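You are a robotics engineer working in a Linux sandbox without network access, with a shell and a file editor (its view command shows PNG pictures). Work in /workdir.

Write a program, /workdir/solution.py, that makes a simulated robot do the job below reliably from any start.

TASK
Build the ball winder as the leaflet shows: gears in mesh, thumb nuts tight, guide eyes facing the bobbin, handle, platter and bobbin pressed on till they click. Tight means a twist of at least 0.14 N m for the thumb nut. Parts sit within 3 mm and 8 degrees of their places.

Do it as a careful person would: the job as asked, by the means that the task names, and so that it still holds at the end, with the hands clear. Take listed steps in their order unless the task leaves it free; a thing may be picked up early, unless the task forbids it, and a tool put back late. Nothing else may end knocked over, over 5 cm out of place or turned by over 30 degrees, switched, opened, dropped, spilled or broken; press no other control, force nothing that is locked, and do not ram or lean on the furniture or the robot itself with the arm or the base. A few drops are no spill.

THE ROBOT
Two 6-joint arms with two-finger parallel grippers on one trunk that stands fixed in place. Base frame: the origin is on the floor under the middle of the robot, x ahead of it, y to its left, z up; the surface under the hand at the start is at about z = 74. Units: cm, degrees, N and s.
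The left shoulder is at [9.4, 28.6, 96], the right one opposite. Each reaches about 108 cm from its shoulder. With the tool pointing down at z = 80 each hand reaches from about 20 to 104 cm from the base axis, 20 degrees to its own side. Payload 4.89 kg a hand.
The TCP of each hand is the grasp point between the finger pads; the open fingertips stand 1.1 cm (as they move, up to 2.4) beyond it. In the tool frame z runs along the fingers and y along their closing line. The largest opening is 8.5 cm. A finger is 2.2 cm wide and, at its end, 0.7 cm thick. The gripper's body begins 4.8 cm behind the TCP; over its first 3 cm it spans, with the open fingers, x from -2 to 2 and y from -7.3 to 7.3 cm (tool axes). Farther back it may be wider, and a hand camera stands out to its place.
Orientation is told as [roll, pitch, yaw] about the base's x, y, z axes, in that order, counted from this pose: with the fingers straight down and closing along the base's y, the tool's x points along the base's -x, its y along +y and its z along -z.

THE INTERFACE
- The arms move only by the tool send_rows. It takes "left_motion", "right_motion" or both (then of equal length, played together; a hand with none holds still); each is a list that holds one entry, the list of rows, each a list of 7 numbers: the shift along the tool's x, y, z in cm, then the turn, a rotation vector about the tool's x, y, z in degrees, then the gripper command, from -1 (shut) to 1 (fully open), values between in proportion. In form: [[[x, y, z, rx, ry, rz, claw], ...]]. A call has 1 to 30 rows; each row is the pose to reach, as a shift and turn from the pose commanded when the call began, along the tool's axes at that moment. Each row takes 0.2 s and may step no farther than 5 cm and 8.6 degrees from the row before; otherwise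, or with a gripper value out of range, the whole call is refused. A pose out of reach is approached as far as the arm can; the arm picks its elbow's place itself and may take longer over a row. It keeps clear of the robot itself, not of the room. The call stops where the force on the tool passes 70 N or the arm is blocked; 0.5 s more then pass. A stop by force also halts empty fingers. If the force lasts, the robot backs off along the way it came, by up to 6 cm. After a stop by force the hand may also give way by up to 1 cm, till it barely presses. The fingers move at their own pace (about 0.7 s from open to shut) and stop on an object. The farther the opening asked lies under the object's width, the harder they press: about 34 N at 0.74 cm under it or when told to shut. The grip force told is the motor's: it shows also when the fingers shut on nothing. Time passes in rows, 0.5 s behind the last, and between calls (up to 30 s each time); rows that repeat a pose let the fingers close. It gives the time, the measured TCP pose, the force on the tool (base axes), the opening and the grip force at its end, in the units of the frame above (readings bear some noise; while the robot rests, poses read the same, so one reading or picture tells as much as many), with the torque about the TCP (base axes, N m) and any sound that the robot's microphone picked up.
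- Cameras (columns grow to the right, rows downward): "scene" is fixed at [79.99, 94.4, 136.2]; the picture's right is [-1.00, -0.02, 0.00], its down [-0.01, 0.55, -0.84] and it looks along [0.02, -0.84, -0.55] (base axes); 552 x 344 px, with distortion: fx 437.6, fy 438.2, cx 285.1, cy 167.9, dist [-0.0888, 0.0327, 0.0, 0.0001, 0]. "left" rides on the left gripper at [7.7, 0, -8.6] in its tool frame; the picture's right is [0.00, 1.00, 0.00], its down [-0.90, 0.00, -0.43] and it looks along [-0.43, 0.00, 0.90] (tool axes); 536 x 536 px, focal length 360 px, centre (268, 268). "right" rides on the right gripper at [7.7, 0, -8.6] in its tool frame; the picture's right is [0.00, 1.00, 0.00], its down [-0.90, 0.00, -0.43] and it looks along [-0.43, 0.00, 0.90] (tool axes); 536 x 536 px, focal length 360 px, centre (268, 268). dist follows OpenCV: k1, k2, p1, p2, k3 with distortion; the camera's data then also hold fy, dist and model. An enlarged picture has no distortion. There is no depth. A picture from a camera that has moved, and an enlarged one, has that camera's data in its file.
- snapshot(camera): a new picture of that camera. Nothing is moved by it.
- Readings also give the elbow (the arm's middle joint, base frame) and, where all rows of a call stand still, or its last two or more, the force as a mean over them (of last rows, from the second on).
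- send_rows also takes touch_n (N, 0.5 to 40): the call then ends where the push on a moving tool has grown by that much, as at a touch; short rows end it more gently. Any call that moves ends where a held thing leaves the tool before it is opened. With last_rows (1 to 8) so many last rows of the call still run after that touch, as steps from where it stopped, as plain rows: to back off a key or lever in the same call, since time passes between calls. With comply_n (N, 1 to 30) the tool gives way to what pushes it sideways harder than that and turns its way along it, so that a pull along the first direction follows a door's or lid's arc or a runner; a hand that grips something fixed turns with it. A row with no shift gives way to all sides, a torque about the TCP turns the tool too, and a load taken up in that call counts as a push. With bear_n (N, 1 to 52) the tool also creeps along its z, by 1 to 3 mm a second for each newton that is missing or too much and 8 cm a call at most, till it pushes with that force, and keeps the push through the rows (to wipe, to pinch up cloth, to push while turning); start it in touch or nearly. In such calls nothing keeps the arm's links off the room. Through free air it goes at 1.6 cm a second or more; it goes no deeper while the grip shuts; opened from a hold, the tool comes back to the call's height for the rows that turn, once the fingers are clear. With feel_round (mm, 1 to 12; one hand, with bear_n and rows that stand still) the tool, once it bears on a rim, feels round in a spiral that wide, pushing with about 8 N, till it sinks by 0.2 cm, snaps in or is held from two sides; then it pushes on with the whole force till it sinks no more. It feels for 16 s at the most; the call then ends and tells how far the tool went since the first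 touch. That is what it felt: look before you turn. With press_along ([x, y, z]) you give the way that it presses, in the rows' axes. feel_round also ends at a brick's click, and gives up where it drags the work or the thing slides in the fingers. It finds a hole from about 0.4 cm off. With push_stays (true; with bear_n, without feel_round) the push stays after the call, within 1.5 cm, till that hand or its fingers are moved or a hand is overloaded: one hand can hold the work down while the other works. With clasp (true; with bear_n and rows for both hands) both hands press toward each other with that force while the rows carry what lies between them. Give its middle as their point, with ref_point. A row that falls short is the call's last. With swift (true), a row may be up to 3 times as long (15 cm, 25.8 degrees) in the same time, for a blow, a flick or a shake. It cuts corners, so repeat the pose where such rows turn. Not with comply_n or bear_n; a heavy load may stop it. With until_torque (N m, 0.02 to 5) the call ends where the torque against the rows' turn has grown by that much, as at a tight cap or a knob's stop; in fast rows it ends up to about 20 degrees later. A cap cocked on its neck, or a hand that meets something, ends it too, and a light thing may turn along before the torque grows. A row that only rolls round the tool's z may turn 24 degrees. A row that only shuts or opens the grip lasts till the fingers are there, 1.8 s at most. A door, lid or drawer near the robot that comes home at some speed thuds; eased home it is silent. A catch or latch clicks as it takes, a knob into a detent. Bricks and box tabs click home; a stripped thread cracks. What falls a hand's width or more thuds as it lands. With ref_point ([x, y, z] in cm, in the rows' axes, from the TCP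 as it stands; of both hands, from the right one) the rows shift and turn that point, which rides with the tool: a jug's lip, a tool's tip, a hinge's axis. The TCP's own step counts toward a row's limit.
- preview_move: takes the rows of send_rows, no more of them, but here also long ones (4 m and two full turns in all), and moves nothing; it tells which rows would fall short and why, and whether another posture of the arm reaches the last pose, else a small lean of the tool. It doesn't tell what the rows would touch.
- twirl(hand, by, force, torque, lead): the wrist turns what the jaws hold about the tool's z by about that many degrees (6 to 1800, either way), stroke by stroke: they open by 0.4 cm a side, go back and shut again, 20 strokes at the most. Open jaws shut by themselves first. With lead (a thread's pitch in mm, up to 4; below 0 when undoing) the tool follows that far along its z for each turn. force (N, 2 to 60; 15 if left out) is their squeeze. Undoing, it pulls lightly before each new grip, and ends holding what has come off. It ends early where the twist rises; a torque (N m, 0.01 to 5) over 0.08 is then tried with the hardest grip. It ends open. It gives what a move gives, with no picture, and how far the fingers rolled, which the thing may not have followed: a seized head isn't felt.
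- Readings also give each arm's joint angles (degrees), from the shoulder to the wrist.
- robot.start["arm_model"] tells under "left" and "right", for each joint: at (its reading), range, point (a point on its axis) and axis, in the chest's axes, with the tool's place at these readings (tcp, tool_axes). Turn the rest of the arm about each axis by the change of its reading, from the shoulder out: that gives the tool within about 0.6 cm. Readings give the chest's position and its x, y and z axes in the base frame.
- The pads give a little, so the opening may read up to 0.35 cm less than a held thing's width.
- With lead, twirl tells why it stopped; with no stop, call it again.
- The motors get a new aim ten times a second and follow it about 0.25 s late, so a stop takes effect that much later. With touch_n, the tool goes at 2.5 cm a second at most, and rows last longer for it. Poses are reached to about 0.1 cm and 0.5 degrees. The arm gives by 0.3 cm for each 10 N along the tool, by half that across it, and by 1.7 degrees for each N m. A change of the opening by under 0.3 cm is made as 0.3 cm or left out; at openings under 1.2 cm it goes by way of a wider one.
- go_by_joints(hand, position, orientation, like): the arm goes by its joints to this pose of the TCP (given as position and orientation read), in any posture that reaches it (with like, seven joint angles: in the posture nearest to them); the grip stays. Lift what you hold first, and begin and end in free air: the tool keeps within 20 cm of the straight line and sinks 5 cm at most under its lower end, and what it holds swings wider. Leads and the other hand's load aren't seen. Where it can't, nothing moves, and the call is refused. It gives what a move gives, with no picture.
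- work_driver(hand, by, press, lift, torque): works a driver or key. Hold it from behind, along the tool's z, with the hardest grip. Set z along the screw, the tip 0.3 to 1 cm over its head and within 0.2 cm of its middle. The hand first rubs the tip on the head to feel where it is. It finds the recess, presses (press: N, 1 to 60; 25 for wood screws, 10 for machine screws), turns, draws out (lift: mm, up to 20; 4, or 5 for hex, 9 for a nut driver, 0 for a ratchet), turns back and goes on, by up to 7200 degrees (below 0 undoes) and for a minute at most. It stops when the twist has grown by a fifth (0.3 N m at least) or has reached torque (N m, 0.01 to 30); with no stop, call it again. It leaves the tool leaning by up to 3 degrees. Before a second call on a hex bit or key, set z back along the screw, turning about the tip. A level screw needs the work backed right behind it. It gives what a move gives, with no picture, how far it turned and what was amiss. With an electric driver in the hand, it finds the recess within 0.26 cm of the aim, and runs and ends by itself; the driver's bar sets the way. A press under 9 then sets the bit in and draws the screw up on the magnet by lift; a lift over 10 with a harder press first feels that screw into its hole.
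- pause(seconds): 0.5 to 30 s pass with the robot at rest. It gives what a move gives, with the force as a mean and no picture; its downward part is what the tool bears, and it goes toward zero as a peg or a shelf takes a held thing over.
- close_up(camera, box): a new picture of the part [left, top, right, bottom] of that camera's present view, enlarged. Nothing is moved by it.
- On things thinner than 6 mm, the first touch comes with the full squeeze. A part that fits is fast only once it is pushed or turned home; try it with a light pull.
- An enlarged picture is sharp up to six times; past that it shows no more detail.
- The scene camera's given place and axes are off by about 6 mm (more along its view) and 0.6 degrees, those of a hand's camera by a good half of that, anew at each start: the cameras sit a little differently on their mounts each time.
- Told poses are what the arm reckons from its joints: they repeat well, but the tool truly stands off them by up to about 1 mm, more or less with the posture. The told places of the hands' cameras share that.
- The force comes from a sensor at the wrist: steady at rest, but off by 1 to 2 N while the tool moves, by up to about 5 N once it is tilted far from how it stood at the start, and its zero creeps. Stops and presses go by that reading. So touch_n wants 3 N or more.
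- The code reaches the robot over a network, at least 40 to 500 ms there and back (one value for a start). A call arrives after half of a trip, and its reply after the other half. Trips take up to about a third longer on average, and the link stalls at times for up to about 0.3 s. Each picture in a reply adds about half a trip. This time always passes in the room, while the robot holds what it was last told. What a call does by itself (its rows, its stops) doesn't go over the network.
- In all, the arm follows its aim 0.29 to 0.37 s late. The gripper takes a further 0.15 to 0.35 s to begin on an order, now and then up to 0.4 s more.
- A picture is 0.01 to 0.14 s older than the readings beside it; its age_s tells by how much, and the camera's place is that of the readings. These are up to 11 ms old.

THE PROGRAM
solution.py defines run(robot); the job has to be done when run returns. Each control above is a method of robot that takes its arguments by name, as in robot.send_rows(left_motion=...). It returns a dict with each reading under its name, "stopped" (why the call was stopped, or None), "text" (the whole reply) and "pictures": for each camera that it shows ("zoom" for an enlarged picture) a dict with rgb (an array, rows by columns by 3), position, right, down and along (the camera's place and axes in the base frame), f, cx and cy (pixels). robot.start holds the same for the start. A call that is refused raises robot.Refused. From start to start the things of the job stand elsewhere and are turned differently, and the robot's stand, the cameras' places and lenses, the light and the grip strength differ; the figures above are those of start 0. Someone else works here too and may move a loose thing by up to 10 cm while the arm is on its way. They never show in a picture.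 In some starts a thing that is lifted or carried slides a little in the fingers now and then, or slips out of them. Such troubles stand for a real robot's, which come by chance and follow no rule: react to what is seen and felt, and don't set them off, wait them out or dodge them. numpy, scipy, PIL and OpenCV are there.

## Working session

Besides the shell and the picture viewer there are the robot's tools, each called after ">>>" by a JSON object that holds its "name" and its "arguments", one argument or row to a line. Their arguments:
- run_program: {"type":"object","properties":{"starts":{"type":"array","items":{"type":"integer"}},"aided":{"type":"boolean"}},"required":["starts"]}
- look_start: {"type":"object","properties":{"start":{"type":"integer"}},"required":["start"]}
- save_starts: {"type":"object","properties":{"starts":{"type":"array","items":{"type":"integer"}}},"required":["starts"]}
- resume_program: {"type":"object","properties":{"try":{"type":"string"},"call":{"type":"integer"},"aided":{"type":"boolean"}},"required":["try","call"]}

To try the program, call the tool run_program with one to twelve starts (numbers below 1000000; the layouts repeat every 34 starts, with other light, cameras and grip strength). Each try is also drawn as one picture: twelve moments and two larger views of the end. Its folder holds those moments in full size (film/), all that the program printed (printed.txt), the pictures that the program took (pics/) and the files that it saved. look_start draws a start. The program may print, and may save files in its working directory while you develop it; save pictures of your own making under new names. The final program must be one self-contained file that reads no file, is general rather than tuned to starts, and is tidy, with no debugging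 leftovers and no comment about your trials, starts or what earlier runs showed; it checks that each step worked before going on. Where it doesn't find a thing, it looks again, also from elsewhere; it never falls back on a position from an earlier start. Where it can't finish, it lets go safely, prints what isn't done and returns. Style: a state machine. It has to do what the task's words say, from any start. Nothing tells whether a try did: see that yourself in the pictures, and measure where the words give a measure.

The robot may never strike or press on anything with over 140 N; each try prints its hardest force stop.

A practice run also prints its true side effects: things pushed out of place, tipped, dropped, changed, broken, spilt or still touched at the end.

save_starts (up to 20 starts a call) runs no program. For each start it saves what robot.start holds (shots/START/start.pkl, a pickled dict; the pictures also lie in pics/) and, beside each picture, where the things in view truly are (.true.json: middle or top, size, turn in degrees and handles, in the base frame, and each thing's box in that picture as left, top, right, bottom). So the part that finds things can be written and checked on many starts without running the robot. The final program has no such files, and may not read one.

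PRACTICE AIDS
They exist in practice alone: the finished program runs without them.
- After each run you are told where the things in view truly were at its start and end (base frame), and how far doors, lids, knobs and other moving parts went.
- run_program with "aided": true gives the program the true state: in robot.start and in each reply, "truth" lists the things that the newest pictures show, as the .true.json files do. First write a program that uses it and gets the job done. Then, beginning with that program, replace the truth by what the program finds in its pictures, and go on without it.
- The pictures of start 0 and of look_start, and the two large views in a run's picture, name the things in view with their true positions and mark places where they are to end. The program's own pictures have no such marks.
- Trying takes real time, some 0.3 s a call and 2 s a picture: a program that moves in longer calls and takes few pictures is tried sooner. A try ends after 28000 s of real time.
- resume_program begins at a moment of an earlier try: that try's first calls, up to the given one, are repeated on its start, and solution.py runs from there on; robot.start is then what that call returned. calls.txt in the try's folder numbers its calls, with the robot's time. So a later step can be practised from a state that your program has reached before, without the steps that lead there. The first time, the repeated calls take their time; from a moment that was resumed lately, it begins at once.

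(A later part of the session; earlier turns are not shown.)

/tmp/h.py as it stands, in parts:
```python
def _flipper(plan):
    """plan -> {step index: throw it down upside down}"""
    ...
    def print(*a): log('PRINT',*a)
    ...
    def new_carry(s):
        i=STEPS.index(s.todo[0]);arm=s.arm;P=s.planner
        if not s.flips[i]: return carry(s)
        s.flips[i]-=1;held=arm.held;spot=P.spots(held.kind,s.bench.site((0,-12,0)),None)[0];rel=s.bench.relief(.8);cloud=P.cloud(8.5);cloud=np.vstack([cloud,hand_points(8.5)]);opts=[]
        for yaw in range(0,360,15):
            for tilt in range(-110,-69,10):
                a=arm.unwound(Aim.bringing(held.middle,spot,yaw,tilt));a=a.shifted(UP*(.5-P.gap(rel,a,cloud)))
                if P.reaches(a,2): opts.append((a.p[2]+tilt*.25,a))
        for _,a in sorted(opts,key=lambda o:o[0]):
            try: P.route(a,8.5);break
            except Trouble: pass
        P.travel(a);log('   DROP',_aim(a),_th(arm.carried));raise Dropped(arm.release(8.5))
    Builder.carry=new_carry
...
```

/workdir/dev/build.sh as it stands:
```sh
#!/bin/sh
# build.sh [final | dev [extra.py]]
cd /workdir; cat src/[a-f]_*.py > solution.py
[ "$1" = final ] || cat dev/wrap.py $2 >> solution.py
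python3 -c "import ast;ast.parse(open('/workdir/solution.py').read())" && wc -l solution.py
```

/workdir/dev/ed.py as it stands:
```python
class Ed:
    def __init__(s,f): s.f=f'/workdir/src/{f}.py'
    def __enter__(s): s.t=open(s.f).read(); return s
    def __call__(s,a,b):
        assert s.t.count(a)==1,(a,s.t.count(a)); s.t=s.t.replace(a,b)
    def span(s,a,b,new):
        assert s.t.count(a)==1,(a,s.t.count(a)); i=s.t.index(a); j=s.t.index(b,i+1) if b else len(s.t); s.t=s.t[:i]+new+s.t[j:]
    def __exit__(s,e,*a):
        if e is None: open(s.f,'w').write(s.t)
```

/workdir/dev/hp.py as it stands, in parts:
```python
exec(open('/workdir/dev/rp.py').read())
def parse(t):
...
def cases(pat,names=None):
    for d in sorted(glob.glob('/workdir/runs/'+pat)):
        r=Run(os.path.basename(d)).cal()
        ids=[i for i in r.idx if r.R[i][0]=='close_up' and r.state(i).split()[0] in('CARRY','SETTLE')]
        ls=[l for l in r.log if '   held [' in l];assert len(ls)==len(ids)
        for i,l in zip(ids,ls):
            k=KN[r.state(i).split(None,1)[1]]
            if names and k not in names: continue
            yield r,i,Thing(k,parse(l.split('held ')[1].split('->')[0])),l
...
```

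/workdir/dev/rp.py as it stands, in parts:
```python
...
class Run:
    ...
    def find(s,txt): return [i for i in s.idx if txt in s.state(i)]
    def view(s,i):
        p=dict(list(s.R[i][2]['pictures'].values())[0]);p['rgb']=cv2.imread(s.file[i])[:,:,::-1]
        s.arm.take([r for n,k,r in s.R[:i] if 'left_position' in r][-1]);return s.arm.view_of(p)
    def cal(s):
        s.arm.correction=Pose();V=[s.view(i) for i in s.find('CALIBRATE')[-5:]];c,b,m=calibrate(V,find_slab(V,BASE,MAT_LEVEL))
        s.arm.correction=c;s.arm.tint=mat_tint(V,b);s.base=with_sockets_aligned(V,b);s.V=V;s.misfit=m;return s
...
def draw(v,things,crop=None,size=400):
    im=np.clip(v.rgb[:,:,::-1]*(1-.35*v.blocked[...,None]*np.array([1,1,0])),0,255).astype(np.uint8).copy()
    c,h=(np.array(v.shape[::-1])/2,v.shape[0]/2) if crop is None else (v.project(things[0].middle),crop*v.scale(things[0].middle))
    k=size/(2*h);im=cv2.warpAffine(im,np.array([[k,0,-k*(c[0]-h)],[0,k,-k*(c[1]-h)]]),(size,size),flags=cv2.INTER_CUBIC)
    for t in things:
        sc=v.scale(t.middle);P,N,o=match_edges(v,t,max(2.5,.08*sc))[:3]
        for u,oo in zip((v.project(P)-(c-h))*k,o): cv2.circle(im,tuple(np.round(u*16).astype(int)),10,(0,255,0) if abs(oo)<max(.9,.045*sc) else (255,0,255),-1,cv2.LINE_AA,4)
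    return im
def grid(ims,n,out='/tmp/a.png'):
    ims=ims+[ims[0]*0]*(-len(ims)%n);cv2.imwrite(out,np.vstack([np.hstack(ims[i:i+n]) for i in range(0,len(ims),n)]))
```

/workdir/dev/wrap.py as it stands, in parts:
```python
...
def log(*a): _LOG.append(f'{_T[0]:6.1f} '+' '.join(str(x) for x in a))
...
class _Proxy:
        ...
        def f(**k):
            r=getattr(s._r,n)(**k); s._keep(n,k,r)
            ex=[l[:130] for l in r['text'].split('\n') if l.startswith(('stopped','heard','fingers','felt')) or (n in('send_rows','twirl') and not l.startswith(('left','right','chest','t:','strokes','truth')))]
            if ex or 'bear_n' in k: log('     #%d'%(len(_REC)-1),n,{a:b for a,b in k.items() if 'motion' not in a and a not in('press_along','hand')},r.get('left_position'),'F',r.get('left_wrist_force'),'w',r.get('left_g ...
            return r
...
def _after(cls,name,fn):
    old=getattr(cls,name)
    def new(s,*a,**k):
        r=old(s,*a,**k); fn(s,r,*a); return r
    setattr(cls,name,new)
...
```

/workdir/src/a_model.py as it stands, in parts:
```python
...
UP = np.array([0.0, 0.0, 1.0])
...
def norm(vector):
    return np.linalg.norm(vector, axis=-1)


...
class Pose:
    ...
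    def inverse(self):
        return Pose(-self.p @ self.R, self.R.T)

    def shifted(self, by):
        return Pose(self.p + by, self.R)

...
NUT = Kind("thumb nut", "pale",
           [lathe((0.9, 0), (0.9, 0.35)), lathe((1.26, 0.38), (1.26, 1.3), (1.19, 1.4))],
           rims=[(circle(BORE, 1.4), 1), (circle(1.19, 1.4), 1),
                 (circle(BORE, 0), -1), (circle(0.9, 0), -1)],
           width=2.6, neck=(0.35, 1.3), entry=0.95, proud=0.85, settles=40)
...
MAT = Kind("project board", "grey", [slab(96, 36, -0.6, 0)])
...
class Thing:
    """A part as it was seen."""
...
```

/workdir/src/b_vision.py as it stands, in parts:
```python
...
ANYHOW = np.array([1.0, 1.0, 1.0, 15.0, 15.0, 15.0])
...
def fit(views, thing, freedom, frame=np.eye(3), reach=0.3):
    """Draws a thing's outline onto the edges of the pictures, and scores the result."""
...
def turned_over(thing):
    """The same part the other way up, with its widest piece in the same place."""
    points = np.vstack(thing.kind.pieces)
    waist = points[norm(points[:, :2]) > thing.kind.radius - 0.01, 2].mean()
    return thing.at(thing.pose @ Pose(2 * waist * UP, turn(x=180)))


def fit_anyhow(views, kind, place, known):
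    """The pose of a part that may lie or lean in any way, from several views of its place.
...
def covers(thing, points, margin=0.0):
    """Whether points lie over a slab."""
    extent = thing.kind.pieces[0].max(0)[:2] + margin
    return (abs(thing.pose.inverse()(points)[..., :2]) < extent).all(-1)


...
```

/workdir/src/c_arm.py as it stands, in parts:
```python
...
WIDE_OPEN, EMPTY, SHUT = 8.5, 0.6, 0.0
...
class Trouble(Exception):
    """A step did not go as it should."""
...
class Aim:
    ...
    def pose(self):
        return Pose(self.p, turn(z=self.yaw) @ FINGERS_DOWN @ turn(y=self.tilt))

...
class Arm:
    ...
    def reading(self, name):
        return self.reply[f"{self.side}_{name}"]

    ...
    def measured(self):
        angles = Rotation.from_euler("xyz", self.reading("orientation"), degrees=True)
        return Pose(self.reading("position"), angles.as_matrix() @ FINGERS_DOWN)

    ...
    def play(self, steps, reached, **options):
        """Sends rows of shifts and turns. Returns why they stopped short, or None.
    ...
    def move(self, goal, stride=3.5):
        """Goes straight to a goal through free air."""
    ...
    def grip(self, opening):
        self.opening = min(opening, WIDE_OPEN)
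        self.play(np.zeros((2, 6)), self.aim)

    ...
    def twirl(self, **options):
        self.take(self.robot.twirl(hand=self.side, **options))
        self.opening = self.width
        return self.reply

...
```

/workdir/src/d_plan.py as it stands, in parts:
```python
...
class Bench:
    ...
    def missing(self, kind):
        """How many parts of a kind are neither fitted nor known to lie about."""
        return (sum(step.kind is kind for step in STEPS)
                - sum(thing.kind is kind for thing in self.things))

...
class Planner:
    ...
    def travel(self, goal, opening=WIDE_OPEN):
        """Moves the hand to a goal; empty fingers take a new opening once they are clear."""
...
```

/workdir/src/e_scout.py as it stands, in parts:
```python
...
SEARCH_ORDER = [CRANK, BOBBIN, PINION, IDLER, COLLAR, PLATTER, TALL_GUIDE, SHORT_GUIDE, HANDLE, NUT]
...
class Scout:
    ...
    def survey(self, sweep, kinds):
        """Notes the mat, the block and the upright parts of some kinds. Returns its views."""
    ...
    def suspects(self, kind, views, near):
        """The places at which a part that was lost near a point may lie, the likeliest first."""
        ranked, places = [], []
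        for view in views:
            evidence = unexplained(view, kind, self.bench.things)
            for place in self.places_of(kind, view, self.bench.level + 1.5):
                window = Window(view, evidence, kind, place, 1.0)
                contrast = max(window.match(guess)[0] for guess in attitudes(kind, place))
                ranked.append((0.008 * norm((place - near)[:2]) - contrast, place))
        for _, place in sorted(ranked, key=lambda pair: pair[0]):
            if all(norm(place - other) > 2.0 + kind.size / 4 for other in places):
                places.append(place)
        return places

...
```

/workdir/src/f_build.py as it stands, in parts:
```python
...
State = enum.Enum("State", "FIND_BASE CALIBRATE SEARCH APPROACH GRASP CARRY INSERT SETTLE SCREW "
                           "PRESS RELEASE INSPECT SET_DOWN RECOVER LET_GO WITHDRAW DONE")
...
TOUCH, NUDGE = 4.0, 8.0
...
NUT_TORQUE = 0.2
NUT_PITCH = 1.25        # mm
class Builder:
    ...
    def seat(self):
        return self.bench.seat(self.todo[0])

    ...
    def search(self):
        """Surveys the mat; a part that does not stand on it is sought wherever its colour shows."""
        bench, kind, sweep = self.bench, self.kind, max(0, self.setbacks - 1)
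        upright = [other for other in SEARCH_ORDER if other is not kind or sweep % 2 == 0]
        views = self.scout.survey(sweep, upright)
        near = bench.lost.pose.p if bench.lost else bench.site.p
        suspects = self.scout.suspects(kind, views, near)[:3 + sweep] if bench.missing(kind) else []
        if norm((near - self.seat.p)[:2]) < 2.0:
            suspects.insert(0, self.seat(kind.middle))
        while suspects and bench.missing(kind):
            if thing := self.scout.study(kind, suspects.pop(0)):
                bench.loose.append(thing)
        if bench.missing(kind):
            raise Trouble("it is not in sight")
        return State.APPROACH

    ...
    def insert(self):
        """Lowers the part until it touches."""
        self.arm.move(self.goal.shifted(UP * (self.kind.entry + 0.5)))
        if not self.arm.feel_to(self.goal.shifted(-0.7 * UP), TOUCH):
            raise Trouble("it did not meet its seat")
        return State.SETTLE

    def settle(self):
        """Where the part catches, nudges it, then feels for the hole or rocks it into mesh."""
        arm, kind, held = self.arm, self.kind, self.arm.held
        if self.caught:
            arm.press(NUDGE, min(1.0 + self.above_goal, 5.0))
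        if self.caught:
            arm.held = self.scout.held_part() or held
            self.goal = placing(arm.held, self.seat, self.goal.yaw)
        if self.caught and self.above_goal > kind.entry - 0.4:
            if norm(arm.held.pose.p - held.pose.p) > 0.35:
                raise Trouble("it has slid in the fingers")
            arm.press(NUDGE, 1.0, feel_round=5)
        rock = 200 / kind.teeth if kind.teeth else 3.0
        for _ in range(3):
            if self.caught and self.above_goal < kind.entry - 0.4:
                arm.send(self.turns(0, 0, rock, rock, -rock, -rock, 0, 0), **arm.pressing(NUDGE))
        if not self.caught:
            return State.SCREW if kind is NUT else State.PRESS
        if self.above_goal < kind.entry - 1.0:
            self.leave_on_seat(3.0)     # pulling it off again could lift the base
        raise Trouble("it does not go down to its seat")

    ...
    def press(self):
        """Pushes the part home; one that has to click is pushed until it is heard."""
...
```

>>> {"name": "run_program", "arguments": {
  "starts": [129,130,131]
}}

```text
start 129: the program ran to its end; ended at 907 s after 488 calls; force stops 0; side effects: none; picture: runs/018_start129/film.png
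truly, at the start (base frame, cm): winder base middle [80.8, 7.9, 78.0], turned -135.0 degrees; thrust collar middle [80.1, 27.0, 75.0], turned -135.0 degrees; thrust collar middle [75.8, 22.7, 75.0], turned -135.0 degrees; thrust collar middle [71.6, 18.5, 75.0], turned -135.0 degrees; crank gear middle [102.0, 23.4, 75.8], turned -135.0 degrees; idler gear middle [90.7, 31.9, 75.7], turned -135.0 degrees; spindle pinion middle [98.5, 38.3, 77.2], turned -135.0 degrees; short yarn guide middle [64.9, -12.3, 79.1], turned -135.0 degrees; tall yarn guide middle [60.0, -17.2, 81.1], turned -135.0 degrees; thumb nut middle [66.7, 13.5, 75.3], turned -135.0 degrees; thumb nut middle [62.1, 8.9, 75.3], turned -135.0 degrees; crank handle middle [109.8, 32.6, 77.3], turned -135.0 degrees; bobbin platter middle [55.7, -1.0, 76.0], turned -135.0 degrees; winder bobbin middle [48.3, -9.1, 78.7], turned -135.0 degrees; guide block middle [62.4, -14.8, 75.6], turned -135.0 degrees
truly, at the end (base frame, cm): winder base middle [79.7, 8.0, 78.0], turned -137.0 degrees; thrust collar middle [79.9, 27.0, 75.0], turned -135.0 degrees; thrust collar middle [76.6, 5.0, 77.8], turned -125.0 degrees; crank gear middle [101.9, 23.5, 75.8], turned -135.0 degrees; idler gear middle [79.8, 8.1, 79.3], turned 21.0 degrees; spindle pinion middle [76.5, 5.0, 80.8], turned -115.0 degrees; short yarn guide middle [64.8, -12.3, 79.1], turned -135.0 degrees; tall yarn guide middle [59.8, -17.2, 81.1], turned -135.0 degrees; thumb nut middle [68.1, 17.8, 75.3], turned -91.0 degrees; thumb nut middle [61.9, 9.0, 75.3], turned -135.0 degrees; crank handle middle [109.6, 32.7, 77.3], turned -135.0 degrees; bobbin platter middle [76.5, 5.0, 83.9], turned 58.0 degrees; winder bobbin middle [48.1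, -9.1, 78.7], turned -135.0 degrees
left ['thumb nut']
cpu 107

start 130: the program ran to its end; ended at 1269 s after 668 calls; force stops 0; side effects: none; picture: runs/018_start130/film.png
truly, at the start (base frame, cm): winder base middle [84.2, 11.9, 78.0], turned -135.0 degrees; thrust collar middle [83.5, 31.0, 75.0], turned -135.0 degrees; thrust collar middle [79.3, 26.8, 75.0], turned -135.0 degrees; thrust collar middle [75.0, 22.5, 75.0], turned -135.0 degrees; crank gear middle [105.4, 27.5, 75.8], turned -135.0 degrees; idler gear middle [94.1, 36.0, 75.7], turned -135.0 degrees; spindle pinion middle [101.9, 42.3, 77.2], turned -135.0 degrees; short yarn guide middle [68.3, -8.2, 79.1], turned -135.0 degrees; tall yarn guide middle [63.4, -13.2, 81.1], turned -135.0 degrees; thumb nut middle [70.1, 17.6, 75.3], turned -135.0 degrees; thumb nut middle [65.5, 13.0, 75.3], turned -135.0 degrees; crank handle middle [113.2, 36.7, 77.3], turned -135.0 degrees; bobbin platter middle [59.1, 3.1, 76.0], turned -135.0 degrees; winder bobbin middle [51.7, -5.0, 78.7], turned -135.0 degrees; guide block middle [65.8, -10.7, 75.6], turned -135.0 degrees
truly, at the end (base frame, cm): winder base middle [82.9, 11.2, 78.0], turned -136.0 degrees; thrust collar middle [83.4, 31.0, 75.0], turned -135.0 degrees; crank gear middle [105.4, 27.4, 75.8], turned -135.0 degrees; idler gear middle [83.1, 11.4, 79.3], turned -22.0 degrees; spindle pinion middle [79.8, 8.1, 80.8], turned -17.0 degrees; short yarn guide middle [68.2, -8.3, 79.1], turned -135.0 degrees; tall yarn guide middle [63.3, -13.2, 81.1], turned -135.0 degrees; thumb nut middle [76.8, 25.4, 75.9], turned -60.0 degrees; thumb nut middle [65.4, 13.0, 75.3], turned -135.0 degrees; crank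 handle middle [113.1, 36.6, 77.3], turned -135.0 degrees; bobbin platter middle [79.8, 8.1, 83.9], turned 180.0 degrees; winder bobbin middle [51.6, -5.1, 78.7], turned -135.0 degrees
left ['thumb nut']
cpu 177

start 131: the program ran to its end; ended at 964 s after 471 calls; force stops 0; side effects: none; picture: runs/018_start131/film.png
truly, at the start (base frame, cm): winder base middle [84.2, 11.9, 78.0], turned -135.0 degrees; thrust collar middle [83.5, 31.0, 75.0], turned -135.0 degrees; thrust collar middle [79.3, 26.8, 75.0], turned -135.0 degrees; thrust collar middle [75.0, 22.5, 75.0], turned -135.0 degrees; crank gear middle [105.4, 27.5, 75.8], turned -135.0 degrees; idler gear middle [94.1, 36.0, 75.7], turned -135.0 degrees; spindle pinion middle [101.9, 42.3, 77.2], turned -135.0 degrees; short yarn guide middle [68.3, -8.2, 79.1], turned -135.0 degrees; tall yarn guide middle [63.4, -13.2, 81.1], turned -135.0 degrees; thumb nut middle [70.1, 17.6, 75.3], turned -135.0 degrees; thumb nut middle [65.5, 13.0, 75.3], turned -135.0 degrees; crank handle middle [113.2, 36.7, 77.3], turned -135.0 degrees; bobbin platter middle [59.1, 3.1, 76.0], turned -135.0 degrees; winder bobbin middle [51.7, -5.0, 78.7], turned -135.0 degrees; guide block middle [65.8, -10.7, 75.6], turned -135.0 degrees
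truly, at the end (base frame, cm): winder base middle [84.2, 11.9, 78.0], turned -135.0 degrees; thrust collar middle [83.8, 31.3, 75.0], turned -132.0 degrees; thrust collar middle [81.2, 8.9, 77.8], turned -142.0 degrees; crank gear middle [105.4, 27.5, 75.8], turned -135.0 degrees; idler gear middle [84.4, 12.1, 79.3], turned 55.0 degrees; spindle pinion middle [81.2, 8.8, 80.8], turned -135.0 degrees; short yarn guide middle [68.3, -8.2, 79.1], turned -135.0 degrees; tall yarn guide middle [63.4, -13.2, 81.1], turned -135.0 degrees; thumb nut middle [77.1, 24.7, 75.3], turned 96.0 degrees; thumb nut middle [65.5, 13.0, 75.3], turned -135.0 degrees; crank handle middle [113.2, 36.7, 77.3], turned -135.0 degrees; bobbin platter middle [81.2, 8.8, 83.9], turned -46.0 degrees; winder bobbin middle [51.7, -5.0, 78.7], turned -135.0 degrees
left ['thumb nut']
cpu 100
```

```bash
cd /workdir; for n in 129 130 131; do echo == $n; grep -E "DROP|PRINT|anyhow|pinch|feel_round|shift (inf|[1-9]|0.[2-9])" runs/018_start$n/log.txt | grep -v "better grip" | sed -E 's/send_rows.*feel_round.*(went since)/feel \1/; s/ +/ /g' | cut -c1-110 | head -48; done
```

```text
== 129
 162.3 DROP [72.97 21.47 83.94] y-105.0 t-80.0 idler gear [ -1.44 -13.68 10.9 ] h-68.1 l145.0 e0.00 f0.00
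 164.6 PRINT CARRY (idler gear): it slipped out of the fingers
 245.4 DROP [74.85 22.47 83.94] y-120.0 t-80.0 bobbin platter [ -3.17 -13.79 10.47] h-107.2 l145.2 e0.00 f0.00
 247.4 PRINT CARRY (bobbin platter): it slipped out of the fingers
 327.9 DROP [72.93 18.52 83.94] y-105.0 t-80.0 thumb nut [ 0.35 -11.81 10.34] h-85.4 l145.0 e0.00 f0.00
 329.9 PRINT CARRY (thumb nut): it slipped out of the fingers
 403.6 #213 feel went since the first touch: [0.54, 0.52, -0.95]', 'stopped in row 5 (left hand): it sank and 
 429.7 PRINT SCREW (thumb nut): it does not come tight
 433.0 base winder base [0.25 0.09 0. ] h-0.2 l0.0 e0.29 f0.31 shift inf
 469.8 anyhow thumb nut [-1.88 0.19 8.25] h46.2 l55.0 e0.38 f0.04
 481.1 anyhow thumb nut [-4.23 1.56 4.15] h-17.5 l178.4 e0.70 f0.74
 492.8 anyhow thumb nut [ 12.6 -14.12 -0.01] h-163.8 l0.9 e0.76 f0.72
 492.8 pinch [85.34 11.25 79.89] y75.0 t55.0 3.6
 531.6 anyhow thumb nut [ -6.21 -14.12 1.29] h-54.5 l90.8 e0.72 f0.64
 568.6 anyhow thumb nut [ -6.55 -14.16 -0. ] h-101.7 l1.3 e0.81 f0.70
 606.8 anyhow thumb nut [ -5.99 -14.02 0.02] h42.2 l0.7 e0.76 f0.70
 644.1 anyhow thumb nut [ -6.03 -14.03 -0.01] h-161.9 l1.0 e0.78 f0.70
 658.8 PRINT GRASP (thumb nut): it is no longer where it was
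 712.0 anyhow thumb nut [ 2.01 -15.98 -0.02] h72.7 l1.1 e0.79 f0.70
 749.4 anyhow thumb nut [ 2.02 -15.92 -0.03] h41.5 l1.2 e0.75 f0.70
 786.5 anyhow thumb nut [ 2.08 -16.04 -0. ] h81.4 l0.3 e0.78 f0.70
 825.0 anyhow thumb nut [ 2.07 -16.01 -0. ] h-163.4 l1.1 e0.79 f0.70
 863.1 anyhow thumb nut [ 2.04 -15.98 0. ] h137.9 l1.1 e0.78 f0.70
 901.9 anyhow thumb nut [ 2.03 -15.98 0.02] h75.3 l0.8 e0.76 f0.70
 907.2 PRINT Not done: the thumb nut on the idler axle.
== 130
 168.3 DROP [76.41 25.67 83.89] y-105.0 t-80.0 idler gear [ -1.48 -13.7 10.96] h-60.1 l145.0 e0.00 f0.00
 170.5 PRINT CARRY (idler gear): it slipped out of the fingers
 248.0 DROP [77.74 26.78 83.89] y-105.0 t-80.0 bobbin platter [ -3.31 -13.67 10.58] h-86.7 l145.0 e0.00 f0.00
 250.0 PRINT CARRY (bobbin platter): it slipped out of the fingers
 330.8 DROP [76.33 22.58 83.89] y-105.0 t-80.0 thumb nut [ 0.41 -11.78 10.3 ] h-84.3 l145.2 e0.00 f0.00
 333.0 PRINT CARRY (thumb nut): it slipped out of the fingers
 380.7 PRINT SETTLE (thumb nut): it has slid in the fingers
 414.2 anyhow thumb nut [ 0.02 -11.82 0. ] h76.3 l0.8 e0.85 f0.71
 469.9 PRINT SCREW (thumb nut): it does not come tight
 472.9 base winder base [ 0.19 0.04 -0. ] h0.9 l0.0 e0.35 f0.46 shift inf
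 506.6 anyhow thumb nut [-0.26 3.75 8.71] h86.1 l111.7 e0.43 f-0.05
 517.8 anyhow thumb nut [-6.28 4.38 2.85] h-138.9 l0.4 e0.90 f0.62
 529.4 anyhow thumb nut [ 12.58 -14. -0.04] h-12.2 l0.5 e0.88 f0.70
 555.3 PRINT SETTLE (thumb nut): it has slid in the fingers
 589.4 anyhow thumb nut [ 0.03 -11.7 0.04] h43.9 l0.8 e0.83 f0.71
 631.5 #342 feel went since the first touch: [0.48, 0.38, -0.59]', 'stopped in row 5 (left hand): it sank and 
 657.6 PRINT SCREW (thumb nut): it does not come tight
 688.4 anyhow thumb nut [-1.36 -0.48 5.37] h136.5 l59.6 e0.89 f0.67
 727.6 anyhow thumb nut [ -2.24 -11.07 0.01] h-11.5 l0.6 e0.84 f0.72
 776.5 #412 feel went since the first touch: [0.7, 0.49, -0.72]', 'stopped in row 5 (left hand): it sank and b
 802.5 PRINT SCREW (thumb nut): it does not come tight
 838.6 anyhow thumb nut [ 1.84 -0.36 11.36] h5.2 l109.3 e0.32 f-0.04
 850.2 anyhow thumb nut [-4.07 -3.81 4.15] h-47.7 l177.9 e0.82 f0.75
 861.5 anyhow thumb nut [-14.86 2.66 1.09] h133.2 l95.6 e0.28 f0.24
 872.5 anyhow thumb nut [-5.19 7.44 3.8 ] h94.7 l103.3 e0.34 f0.28
 883.9 anyhow thumb nut [26.65 6.98 0.48] h11.0 l90.0 e0.31 f0.18
 895.4 anyhow thumb nut [28.7 6.82 0.87] h90.8 l91.1 e0.25 f0.34
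 906.6 anyhow thumb nut [11.11 7.59 -0.73] h118.5 l99.9 e0.25 f0.26
 917.8 anyhow thumb nut [-13.45 0.56 2.15] h176.8 l54.1 e0.23 f0.25
 929.5 anyhow thumb nut [ 1.94 -7.96 -0.19] h62.7 l63.7 e0.32 f0.30
 941.0 anyhow thumb nut [33.52 4.7 4.32] h39.1 l67.3 e0.26 f0.18
 952.1 anyhow thumb nut [12.01 7.57 2.39] h79.1 l100.3 e0.26 f0.32
 961.9 anyhow thumb nut [-25.57 3.27 4.94] h173.1 l48.6 e0.26 f0.18
 961.9 PRINT SEARCH (thumb nut): it is not in sight
 993.9 anyhow thumb nut [ 0.72 -1.24 10.65] h46.9 l34.9 e0.33 f-0.07
1005.2 anyhow thumb nut [-3.97 -4.08 2.65] h139.1 l30.6 e0.49 f0.74
1017.0 anyhow thumb nut [ 12.59 -14.01 -0.01] h134.2 l0.5 e0.86 f0.70
1028.2 anyhow thumb nut [-6.27 7.77 2.74] h108.3 l116.1 e0.26 f0.32
1039.5 anyhow thumb nut [9.82 7.12 1.26] h-50.3 l76.2 e0.19 f0.23
1050.9 anyhow thumb nut [28.91 6.91 -0.1 ] h-59.4 l78.8 e0.28 f0.23
1062.6 anyhow thumb nut [17.3 -4. 1.24] h97.4 l87.8 e0.25 f0.26
1074.0 anyhow thumb nut [-9.03 7.66 3.39] h129.7 l107.1 e0.33 f0.25
1085.1 anyhow thumb nut [-14.76 0.59 2.51] h168.1 l118.2 e0.25 f0.27
1096.7 anyhow thumb nut [33.53 4.71 4.13] h50.2 l56.6 e0.23 f0.19
1107.9 anyhow thumb nut [11.96 6.21 1.9 ] h48.7 l74.8 e0.31 f0.24
1119.6 anyhow thumb nut [-0.98 -6.61 0.69] h113.8 l104.5 e0.37 f0.33
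1131.0 anyhow thumb nut [30.82 4.4 4.46] h67.5 l83.8 e0.34 f0.06
1131.0 PRINT SEARCH (thumb nut): it is not in sight
== 131
 188.4 DROP [76.39 25.59 83.87] y-105.0 t-80.0 idler gear [ -1.45 -13.73 11.04] h-60.0 l145.2 e0.00 f0.00
 190.6 PRINT CARRY (idler gear): it slipped out of the fingers
 275.8 DROP [77.75 26.79 83.87] y-105.0 t-80.0 bobbin platter [ -3.23 -13.61 10.52] h-91.2 l144.8 e0.00 f0.00
 278.1 PRINT CARRY (bobbin platter): it slipped out of the fingers
 316.7 anyhow bobbin platter [ -8.98 -14.04 2.82] h120.9 l134.7 e0.96 f0.91
 316.7 pinch [78.14 27.77 77.54] y-165.0 t55.0 8.5
 361.0 anyhow bobbin platter [ -3.98 -14.02 0.04] h136.0 l0.2 e0.87 f0.94
 429.8 DROP [76.33 22.51 83.87] y-105.0 t-80.0 thumb nut [ 0.38 -11.78 10.23] h-84.3 l144.8 e0.00 f0.00
 432.0 PRINT CARRY (thumb nut): it slipped out of the fingers
 496.1 anyhow thumb nut [ -3.96 -14.01 -0. ] h-129.6 l1.7 e0.81 f0.69
 538.6 anyhow thumb nut [ -3.96 -14.01 0.03] h-101.0 l2.0 e0.78 f0.69
 581.7 anyhow thumb nut [ -4.02 -13.99 0.02] h131.4 l1.6 e0.82 f0.69
 624.3 anyhow thumb nut [ -3.95 -14.03 0.03] h107.2 l1.7 e0.80 f0.69
 666.9 anyhow thumb nut [ -3.97 -14.05 0.04] h95.8 l1.9 e0.81 f0.69
 708.1 anyhow thumb nut [ -4.03 -13.96 0.03] h-14.1 l2.4 e0.80 f0.69
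 749.4 anyhow thumb nut [ -3.97 -14.01 0.03] h136.0 l2.3 e0.80 f0.70
 791.0 anyhow thumb nut [ -3.99 -14.03 0.01] h-135.6 l1.7 e0.78 f0.69
 832.8 anyhow thumb nut [ -3.9 -14.03 0.05] h135.2 l2.0 e0.80 f0.69
 873.8 anyhow thumb nut [ -4.02 -14. 0.02] h-108.6 l1.4 e0.80 f0.69
 916.2 anyhow thumb nut [ -3.98 -14.01 0.02] h163.6 l1.5 e0.80 f0.69
 958.5 anyhow thumb nut [ -4.01 -14.06 0.05] h156.1 l1.7 e0.80 f0.69
 964.2 PRINT Not done: the thumb nut on the idler axle.
```

```bash
cd /workdir && cat > /tmp/q.py <<'E'
exec(open('/workdir/dev/rp.py').read())
r=Run('018_start131').cal();b=r.base;k=NUT
ids=r.find('SET_DOWN thumb')[:3]
V=[r.view(i) for i in ids]
t=fit_anyhow(V,k,b.pose((-4,-14,.7)),[b,Thing(MAT,b.pose)]);u=fit(V,turned_over(t),ANYHOW)
for f in(t,u):
    q=b.pose.inverse()@f.pose;print(q.p,round(q.lean),round(f.edges,2),round(f.fill,2))
c=[i for i in r.find('CARRY thumb') if r.R[i][0]=='close_up']
g=r.find('GRASP thumb')
grid([draw(v,[t],2.2,330) for v in V]+[draw(r.view(c[0]),[],None,330)]+[draw(v,[u],2.2,330) for v in V]+[draw(r.view(g[1]),[],None,330)],4)
E
python3 /tmp/q.py; awk '$1>432 && $1<500' runs/018_start131/log.txt | grep -E "held|felt|pressed|nut|PRINT" | cut -c1-150
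```

```text
[ -3.96 -14.02   0.  ] 2 0.81 0.69
[ -3.93 -14.02   1.75] 177 0.54 0.69
 439.3 #212 APPROACH thumb nut
 439.3 #212 SEARCH thumb nut
 453.1    seen thumb nut [ 12.48 -14.03  -0.  ] h137.6 l0.0 e0.81 f0.74
 453.1    seen thumb nut [ -4.64 -14.18  -0.  ] h138.0 l0.0 e0.78 f0.73
 453.1 #220 APPROACH thumb nut
 466.7    follow thumb nut [ -4.64 -14.14  -0.  ] h136.7 l0.0 e0.85 f0.71 goal [77.53 25.23 77.4 ] y-4.9 t0.0
 471.0    felt False off goal [-0.01 -0.    0.01] [77.53 25.23 77.4 ] y-4.9 t0.0
 471.0 #225 GRASP thumb nut
 471.0    follow thumb nut [ -4.67 -14.13  -0.  ] h136.4 l0.0 e0.92 f0.81 goal [77.56 25.24 77.4 ] y-4.9 t0.0
 473.6 #227 CARRY thumb nut
 473.6 #227 SET_DOWN thumb nut
 482.3    felt True off goal [0. 0. 0.] [77.17 24.67 77.42] y-0.2 t0.0
 496.1    anyhow thumb nut [ -3.96 -14.01  -0.  ] h-129.6 l1.7 e0.81 f0.69
 496.1 PRINT SET_DOWN (thumb nut): it was set down for a better grip
 496.1 #239 RECOVER thumb nutTraceback (most recent call last):
  File "/tmp/q.py", line 10, in <module>
    grid([draw(v,[t],2.2,330) for v in V]+[draw(r.view(c[0]),[],None,330)]+[draw(v,[u],2.2,330) for v in V]+[draw(r.view(g[1]),[],None,330)],4)
                                                       ~^^^
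IndexError: list index out of range
```

View /tmp/a.png

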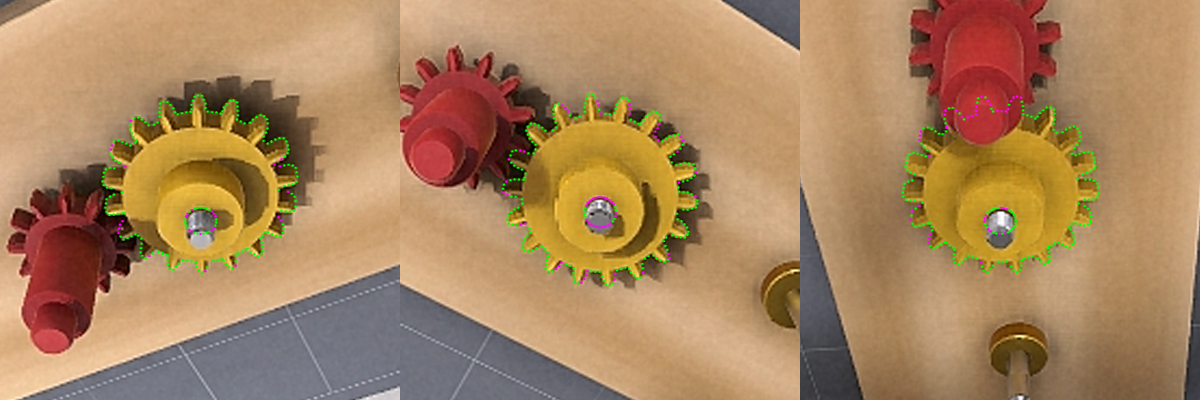

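```bash
cd /workdir && cat > /tmp/e.py <<'E'
exec(open('/workdir/dev/ed.py').read())
with Ed('e_scout') as e:
    e('''                ranked.append((0.008 * norm((place - near)[:2]) - contrast, place))
''','''                merit = contrast + 0.2 * covers(self.bench.mat, place, -1)
                ranked.append((0.008 * norm((place - near)[:2]) - merit, place))
''')
with Ed('f_build') as e:
    e('''            arm.press(NUDGE, 1.0, feel_round=5)
''','''            arm.press(NUDGE, 1.0, feel_round=4)
            if norm((arm.measured.p - self.goal.p)[:2]) > 0.5:
                raise Trouble("it does not find its seat")
''')
    e.span('''        """Surveys the mat; a part''','''        while suspects and''','''        """Surveys the mat. A part that was lost is studied closely wherever its colour shows."""
        bench, kind, sweep = self.bench, self.kind, max(0, self.setbacks - 1)
        upright = [other for other in SEARCH_ORDER if other is not kind or self.setbacks % 2 == 0]
        views = self.scout.survey(sweep, upright)
        if not bench.missing(kind):
            return State.APPROACH
        near = bench.lost.pose.p if bench.lost else bench.site.p
        suspects = self.scout.suspects(kind, views, near)[:bench.missing(kind) + 2 + sweep]
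        if bench.lost and norm((near - self.seat.p)[:2]) < 2.0:
            suspects.insert(0, self.seat(kind.middle))
''')
E
python3 /tmp/e.py
python3 - <<'E'
s=open('/workdir/dev/h_flip.py').read()
s=s.replace("for tilt in range(-110,-69,10):","for tilt in range(-75,-39,5):").replace("opts.append((a.p[2]+tilt*.25,a))","opts.append((a.p[2]+tilt*.16,a))").replace("UP*(.5-P.gap","UP*(.3-P.gap").replace("P.travel(a);log(","P.travel(a.shifted(UP));arm.move(a);log(")
open('/workdir/dev/h_flip.py','w').write(s)
E
(cat dev/h_flip.py; cat <<'E'
def _check(s,r):
    arm=s.arm;arm.grip(SHUT);T=[]
    for i in range(7):
        arm.play([(0,0,0,0,0,-1.0)]+[(0,0,0,0,0,-2.0)]*2,None);T.append(arm.reading('wrist_torque')[2])
    log('   undo torque',T);arm.grip(3.6)
    arm.twirl(by=180,force=20,torque=NUT_TORQUE,lead=NUT_PITCH)
def _hook(): _flipper({0:0,1:0,2:0,3:0,4:1,5:0,6:1,8:1}); _after(Builder,'screw',_check)
E
) > /tmp/h.py && dev/build.sh dev /tmp/h.py
```

```text
1949 solution.py
```

>>> {"name": "run_program", "arguments": {
  "starts": [132,133,134]
}}

```text
start 132: the program ran to its end; ended at 963 s after 370 calls; force stops 0; side effects: none; picture: runs/019_start132/film.png
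truly, at the start (base frame, cm): winder base middle [82.4, 10.1, 78.0], turned -135.0 degrees; thrust collar middle [81.7, 29.2, 75.0], turned -135.0 degrees; thrust collar middle [77.5, 25.0, 75.0], turned -135.0 degrees; thrust collar middle [73.2, 20.8, 75.0], turned -135.0 degrees; crank gear middle [103.6, 25.7, 75.8], turned -135.0 degrees; idler gear middle [92.3, 34.2, 75.7], turned -135.0 degrees; spindle pinion middle [100.1, 40.6, 77.2], turned -135.0 degrees; short yarn guide middle [66.5, -10.0, 79.1], turned -135.0 degrees; tall yarn guide middle [61.6, -15.0, 81.1], turned -135.0 degrees; thumb nut middle [68.3, 15.8, 75.3], turned -135.0 degrees; thumb nut middle [63.7, 11.2, 75.3], turned -135.0 degrees; crank handle middle [111.4, 34.9, 77.3], turned -135.0 degrees; bobbin platter middle [57.3, 1.3, 76.0], turned -135.0 degrees; winder bobbin middle [49.9, -6.8, 78.7], turned -135.0 degrees; guide block middle [64.0, -12.5, 75.6], turned -135.0 degrees
truly, at the end (base frame, cm): winder base middle [82.4, 10.2, 78.0], turned -135.0 degrees; thrust collar middle [79.4, 7.1, 77.8], turned -141.0 degrees; crank gear middle [87.9, 15.7, 79.4], turned -135.0 degrees; idler gear middle [82.6, 10.3, 79.3], turned -5.0 degrees; spindle pinion middle [79.4, 7.1, 80.8], turned -105.0 degrees; short yarn guide middle [66.5, -10.0, 79.1], turned -135.0 degrees; tall yarn guide middle [61.6, -15.0, 81.1], turned -135.0 degrees; thumb nut middle [87.9, 15.7, 81.2], turned 111.0 degrees; thumb nut middle [63.7, 11.2, 75.3], turned -135.0 degrees; crank handle middle [111.4, 34.9, 77.3], turned -135.0 degrees; bobbin platter middle [79.4, 7.1, 83.9], turned -168.0 degrees; winder bobbin middle [49.9, -6.8, 78.7], turned -135.0 degrees
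left []
cpu 65

start 133: the program ran to its end; ended at 827 s after 370 calls; force stops 0; side effects: none; picture: runs/019_start133/film.png
truly, at the start (base frame, cm): winder base middle [84.2, 11.9, 78.0], turned -135.0 degrees; thrust collar middle [83.5, 31.0, 75.0], turned -135.0 degrees; thrust collar middle [79.3, 26.8, 75.0], turned -135.0 degrees; thrust collar middle [75.0, 22.5, 75.0], turned -135.0 degrees; crank gear middle [105.4, 27.5, 75.8], turned -135.0 degrees; idler gear middle [94.1, 36.0, 75.7], turned -135.0 degrees; spindle pinion middle [101.9, 42.3, 77.2], turned -135.0 degrees; short yarn guide middle [68.3, -8.2, 79.1], turned -135.0 degrees; tall yarn guide middle [63.4, -13.2, 81.1], turned -135.0 degrees; thumb nut middle [70.1, 17.6, 75.3], turned -135.0 degrees; thumb nut middle [65.5, 13.0, 75.3], turned -135.0 degrees; crank handle middle [113.2, 36.7, 77.3], turned -135.0 degrees; bobbin platter middle [59.1, 3.1, 76.0], turned -135.0 degrees; winder bobbin middle [51.7, -5.0, 78.7], turned -135.0 degrees; guide block middle [65.8, -10.7, 75.6], turned -135.0 degrees
truly, at the end (base frame, cm): winder base middle [84.2, 11.9, 78.0], turned -135.0 degrees; thrust collar middle [81.2, 8.9, 77.8], turned -136.0 degrees; crank gear middle [89.8, 17.4, 79.4], turned -135.0 degrees; idler gear middle [84.4, 12.1, 79.3], turned 15.0 degrees; spindle pinion middle [81.2, 8.8, 80.8], turned -105.0 degrees; short yarn guide middle [68.3, -8.2, 79.1], turned -135.0 degrees; tall yarn guide middle [63.4, -13.2, 81.1], turned -135.0 degrees; thumb nut middle [89.7, 17.4, 81.2], turned 136.0 degrees; thumb nut middle [65.5, 13.0, 75.3], turned -135.0 degrees; crank handle middle [113.2, 36.7, 77.3], turned -135.0 degrees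; bobbin platter middle [81.2, 8.8, 83.9], turned -66.0 degrees; winder bobbin middle [51.7, -5.0, 78.7], turned -135.0 degrees
left []
cpu 65

start 134: the program ran to its end; ended at 774 s after 331 calls; force stops 0; side effects: none; picture: runs/019_start134/film.png
truly, at the start (base frame, cm): winder base middle [79.9, 6.9, 78.0], turned -135.0 degrees; thrust collar middle [79.2, 26.0, 75.0], turned -135.0 degrees; thrust collar middle [75.0, 21.7, 75.0], turned -135.0 degrees; thrust collar middle [70.7, 17.5, 75.0], turned -135.0 degrees; crank gear middle [101.1, 22.3, 75.8], turned -135.0 degrees; idler gear middle [89.9, 30.9, 75.7], turned -135.0 degrees; spindle pinion middle [97.7, 37.2, 77.2], turned -135.0 degrees; short yarn guide middle [63.8, -13.2, 79.1], turned -135.0 degrees; tall yarn guide middle [58.9, -18.1, 81.1], turned -135.0 degrees; thumb nut middle [65.7, 12.6, 75.3], turned -135.0 degrees; thumb nut middle [61.1, 8.0, 75.3], turned -135.0 degrees; crank handle middle [109.0, 31.5, 77.3], turned -135.0 degrees; bobbin platter middle [54.7, -1.9, 76.0], turned -135.0 degrees; winder bobbin middle [47.2, -9.9, 78.7], turned -135.0 degrees; guide block middle [61.4, -15.7, 75.6], turned -135.0 degrees; grey project board middle [77.7, 9.0, 74.3], turned -135.0 degrees
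truly, at the end (base frame, cm): winder base middle [79.8, 6.9, 78.0], turned -135.0 degrees; thrust collar middle [76.7, 3.8, 77.8], turned -129.0 degrees; crank gear middle [85.4, 12.4, 79.4], turned -135.0 degrees; idler gear middle [80.0, 7.1, 79.3], turned -25.0 degrees; spindle pinion middle [76.8, 3.9, 80.8], turned -135.0 degrees; short yarn guide middle [63.8, -13.2, 79.1], turned -135.0 degrees; tall yarn guide middle [58.9, -18.1, 81.1], turned -135.0 degrees; thumb nut middle [85.4, 12.4, 81.2], turned 141.0 degrees; thumb nut middle [61.1, 8.0, 75.3], turned -135.0 degrees; crank handle middle [109.0, 31.5, 77.3], turned -135.0 degrees; bobbin platter middle [76.8, 3.9, 83.9], turned -100.0 degrees; winder bobbin middle [47.2, -9.9, 78.7], turned -135.0 degrees
left []
cpu 56
```

```bash
cd /workdir; for n in 132 133 134; do echo == $n; grep -E "DROP|PRINT|anyhow|pinch|feel_round|undo|twirl|shift (inf|[1-9]|0.[2-9])" runs/019_start$n/log.txt | grep -vE "better grip|CARRY.*slipped" | sed -E 's/send_rows.*feel_round.*(went since)/feel \1/; s/\{.*\} .* w / w /; s/ +/ /g' | cut -c1-130 | head -30; done
```

```text
== 132
 224.6 DROP [71.4 21.42 78.33] y0.0 t-55.0 idler gear [ -2.65 -13.31 3.99] h45.2 l120.1 e0.00 f0.00
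 265.5 anyhow idler gear [ -1.07 -13.4 2.19] h-50.7 l179.8 e0.95 f0.92
 265.5 pinch [74.48 21.68 77.01] y60.0 t55.0 6.866666666666667
 315.2 anyhow idler gear [ -4.93 -13.53 0.01] h134.6 l0.1 e0.93 f0.91
 420.9 DROP [73.37 20.66 77.32] y-75.0 t-50.0 thumb nut [ 0.29 -11.47 2.39] h-50.7 l115.3 e0.00 f0.00
 460.0 anyhow thumb nut [ -0.56 -12.91 1.33] h-53.5 l178.3 e0.85 f0.71
 473.8 anyhow thumb nut [ 12.49 -14. -0. ] h45.2 l0.7 e0.89 f0.71
 473.8 pinch [74.51 20.45 77.01] y45.0 t55.0 3.6
 519.5 anyhow thumb nut [ -4.92 -15.71 1.29] h76.7 l90.6 e0.85 f0.69
 563.4 anyhow thumb nut [ 1.64 -15.56 -0.02] h-167.0 l1.4 e0.87 f0.71
 669.0 #284 twirl w 3.88 ['fingers rolled: 960.0']
 736.6 #286 twirl w 3.88 ['fingers rolled: 900.0']
 774.3 #288 twirl w 3.92 ['fingers rolled: 200.0', 'stopped: the twist at the wrist rose to the torque asked for']
 788.3 undo torque [-0.25, -0.22, -0.25, -0.24, -0.2, -0.2, -0.19]
 803.7 #298 twirl w 3.85 ['fingers rolled: 1.0', 'stopped: the twist at the wrist rose to the torque asked for']
 833.2 DROP [70.59 20. 78.35] y0.0 t-55.0 bobbin platter [ -0.95 -13.12 3.57] h26.4 l119.9 e0.00 f0.00
 872.9 anyhow bobbin platter [ -1.58 -12.29 2.84] h149.4 l134.4 e0.93 f0.82
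 872.9 pinch [72.3 19.46 77.55] y-165.0 t55.0 8.5
 918.2 anyhow bobbin platter [ 0.08 -13.95 0.04] h-105.9 l0.1 e0.85 f0.97
 962.3 PRINT The ball winder is built.
== 133
 185.1 DROP [73.11 23.28 78.25] y-0.0 t-55.0 idler gear [ -2.68 -13.32 3.91] h45.2 l120.1 e0.00 f0.00
 218.7 anyhow idler gear [ -0.87 -13.21 2.22] h-43.4 l179.7 e0.93 f0.93
 218.7 pinch [76.24 23.27 76.94] y60.0 t55.0 6.866666666666667
 259.9 anyhow idler gear [ -4.81 -14.67 0.04] h132.7 l0.3 e0.91 f0.91
 348.3 DROP [75.14 22.53 77.24] y-75.0 t-50.0 thumb nut [ 0.29 -11.46 2.32] h-49.0 l115.2 e0.00 f0.00
 381.4 anyhow thumb nut [ -0.93 -13.33 1.35] h-40.8 l177.6 e0.87 f0.70
 393.1 anyhow thumb nut [ 12.51 -13.97 0.03] h-12.7 l0.9 e0.87 f0.70
 393.1 pinch [76.43 22.65 76.94] y30.0 t55.0 3.6
 432.1 anyhow thumb nut [ -8.63 -13.56 1.28] h-142.2 l90.9 e0.80 f0.61
 470.2 anyhow thumb nut [-10.55 -16.15 0.01] h110.8 l0.2 e0.87 f0.67
 565.9 #284 twirl w 3.79 ['fingers rolled: 970.0']
 630.7 #286 twirl w 3.84 ['fingers rolled: 900.0']
 667.6 #288 twirl w 3.84 ['fingers rolled: 181.0', 'stopped: the twist at the wrist rose to the torque asked for']
 678.8 undo torque [-0.24, -0.23, -0.23, -0.2, -0.17, -0.16, -0.13]
 693.4 #298 twirl w 3.84 ['fingers rolled: 8.0', 'stopped: the twist at the wrist rose to the torque asked for']
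 718.2 DROP [72.34 21.87 78.26] y0.0 t-55.0 bobbin platter [ -0.89 -13.14 3.61] h28.7 l120.3 e0.00 f0.00
 751.4 anyhow bobbin platter [ 0.13 -11.7 2.83] h76.1 l133.2 e0.93 f0.87
 751.4 pinch [73.88 21.91 77.49] y135.0 t55.0 8.5
 789.8 anyhow bobbin platter [ 0. -14.15 0.02] h135.7 l0.1 e0.82 f0.97
 826.8 PRINT The ball winder is built.
== 134
 193.9 DROP [68.79 18.19 78.26] y-0.0 t-55.0 idler gear [ -2.67 -13.32 4. ] h40.3 l120.2 e0.00 f0.00
 228.7 anyhow idler gear [ -1.29 -13.47 2.22] h-133.5 l179.8 e0.92 f0.92
 228.7 pinch [72. 18.67 76.95] y60.0 t55.0 6.866666666666667
 273.2 anyhow idler gear [ -4.75 -13.44 0.04] h15.5 l0.6 e0.85 f0.91
 367.5 DROP [70.8 17.38 77.26] y-75.0 t-50.0 thumb nut [ 0.35 -11.44 2.31] h-48.3 l114.9 e0.00 f0.00
 400.6 anyhow thumb nut [ 0.32 -9.4 -0. ] h77.3 l1.1 e0.79 f0.69
 412.9 anyhow thumb nut [ 12.53 -13.97 0.02] h162.8 l1.6 e0.81 f0.73
 504.4 #245 twirl w 3.85 ['fingers rolled: 940.0']
 569.3 #247 twirl w 3.85 ['fingers rolled: 900.0']
 606.4 #249 twirl w 3.85 ['fingers rolled: 202.0', 'stopped: the twist at the wrist rose to the torque asked for']
 618.3 undo torque [-0.23, -0.23, -0.2, -0.21, -0.2, -0.19, -0.17]
 632.6 #259 twirl w 3.85 ['fingers rolled: 1.0', 'stopped: the twist at the wrist rose to the torque asked for']
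 659.6 DROP [69.93 18.78 78.32] y-90.0 t-55.0 bobbin platter [ 0.94 -13.14 3.62] h-63.2 l120.0 e0.00 f0.00
 693.0 anyhow bobbin platter [ 1.04 -12.55 2.8 ] h40.6 l133.3 e0.92 f0.87
 693.0 pinch [70.2 17.64 77.47] y90.0 t55.0 8.5
 733.4 anyhow bobbin platter [-12.14 -14.17 0.05] h-43.8 l0.3 e0.80 f0.96
 773.8 PRINT The ball winder is built.
```

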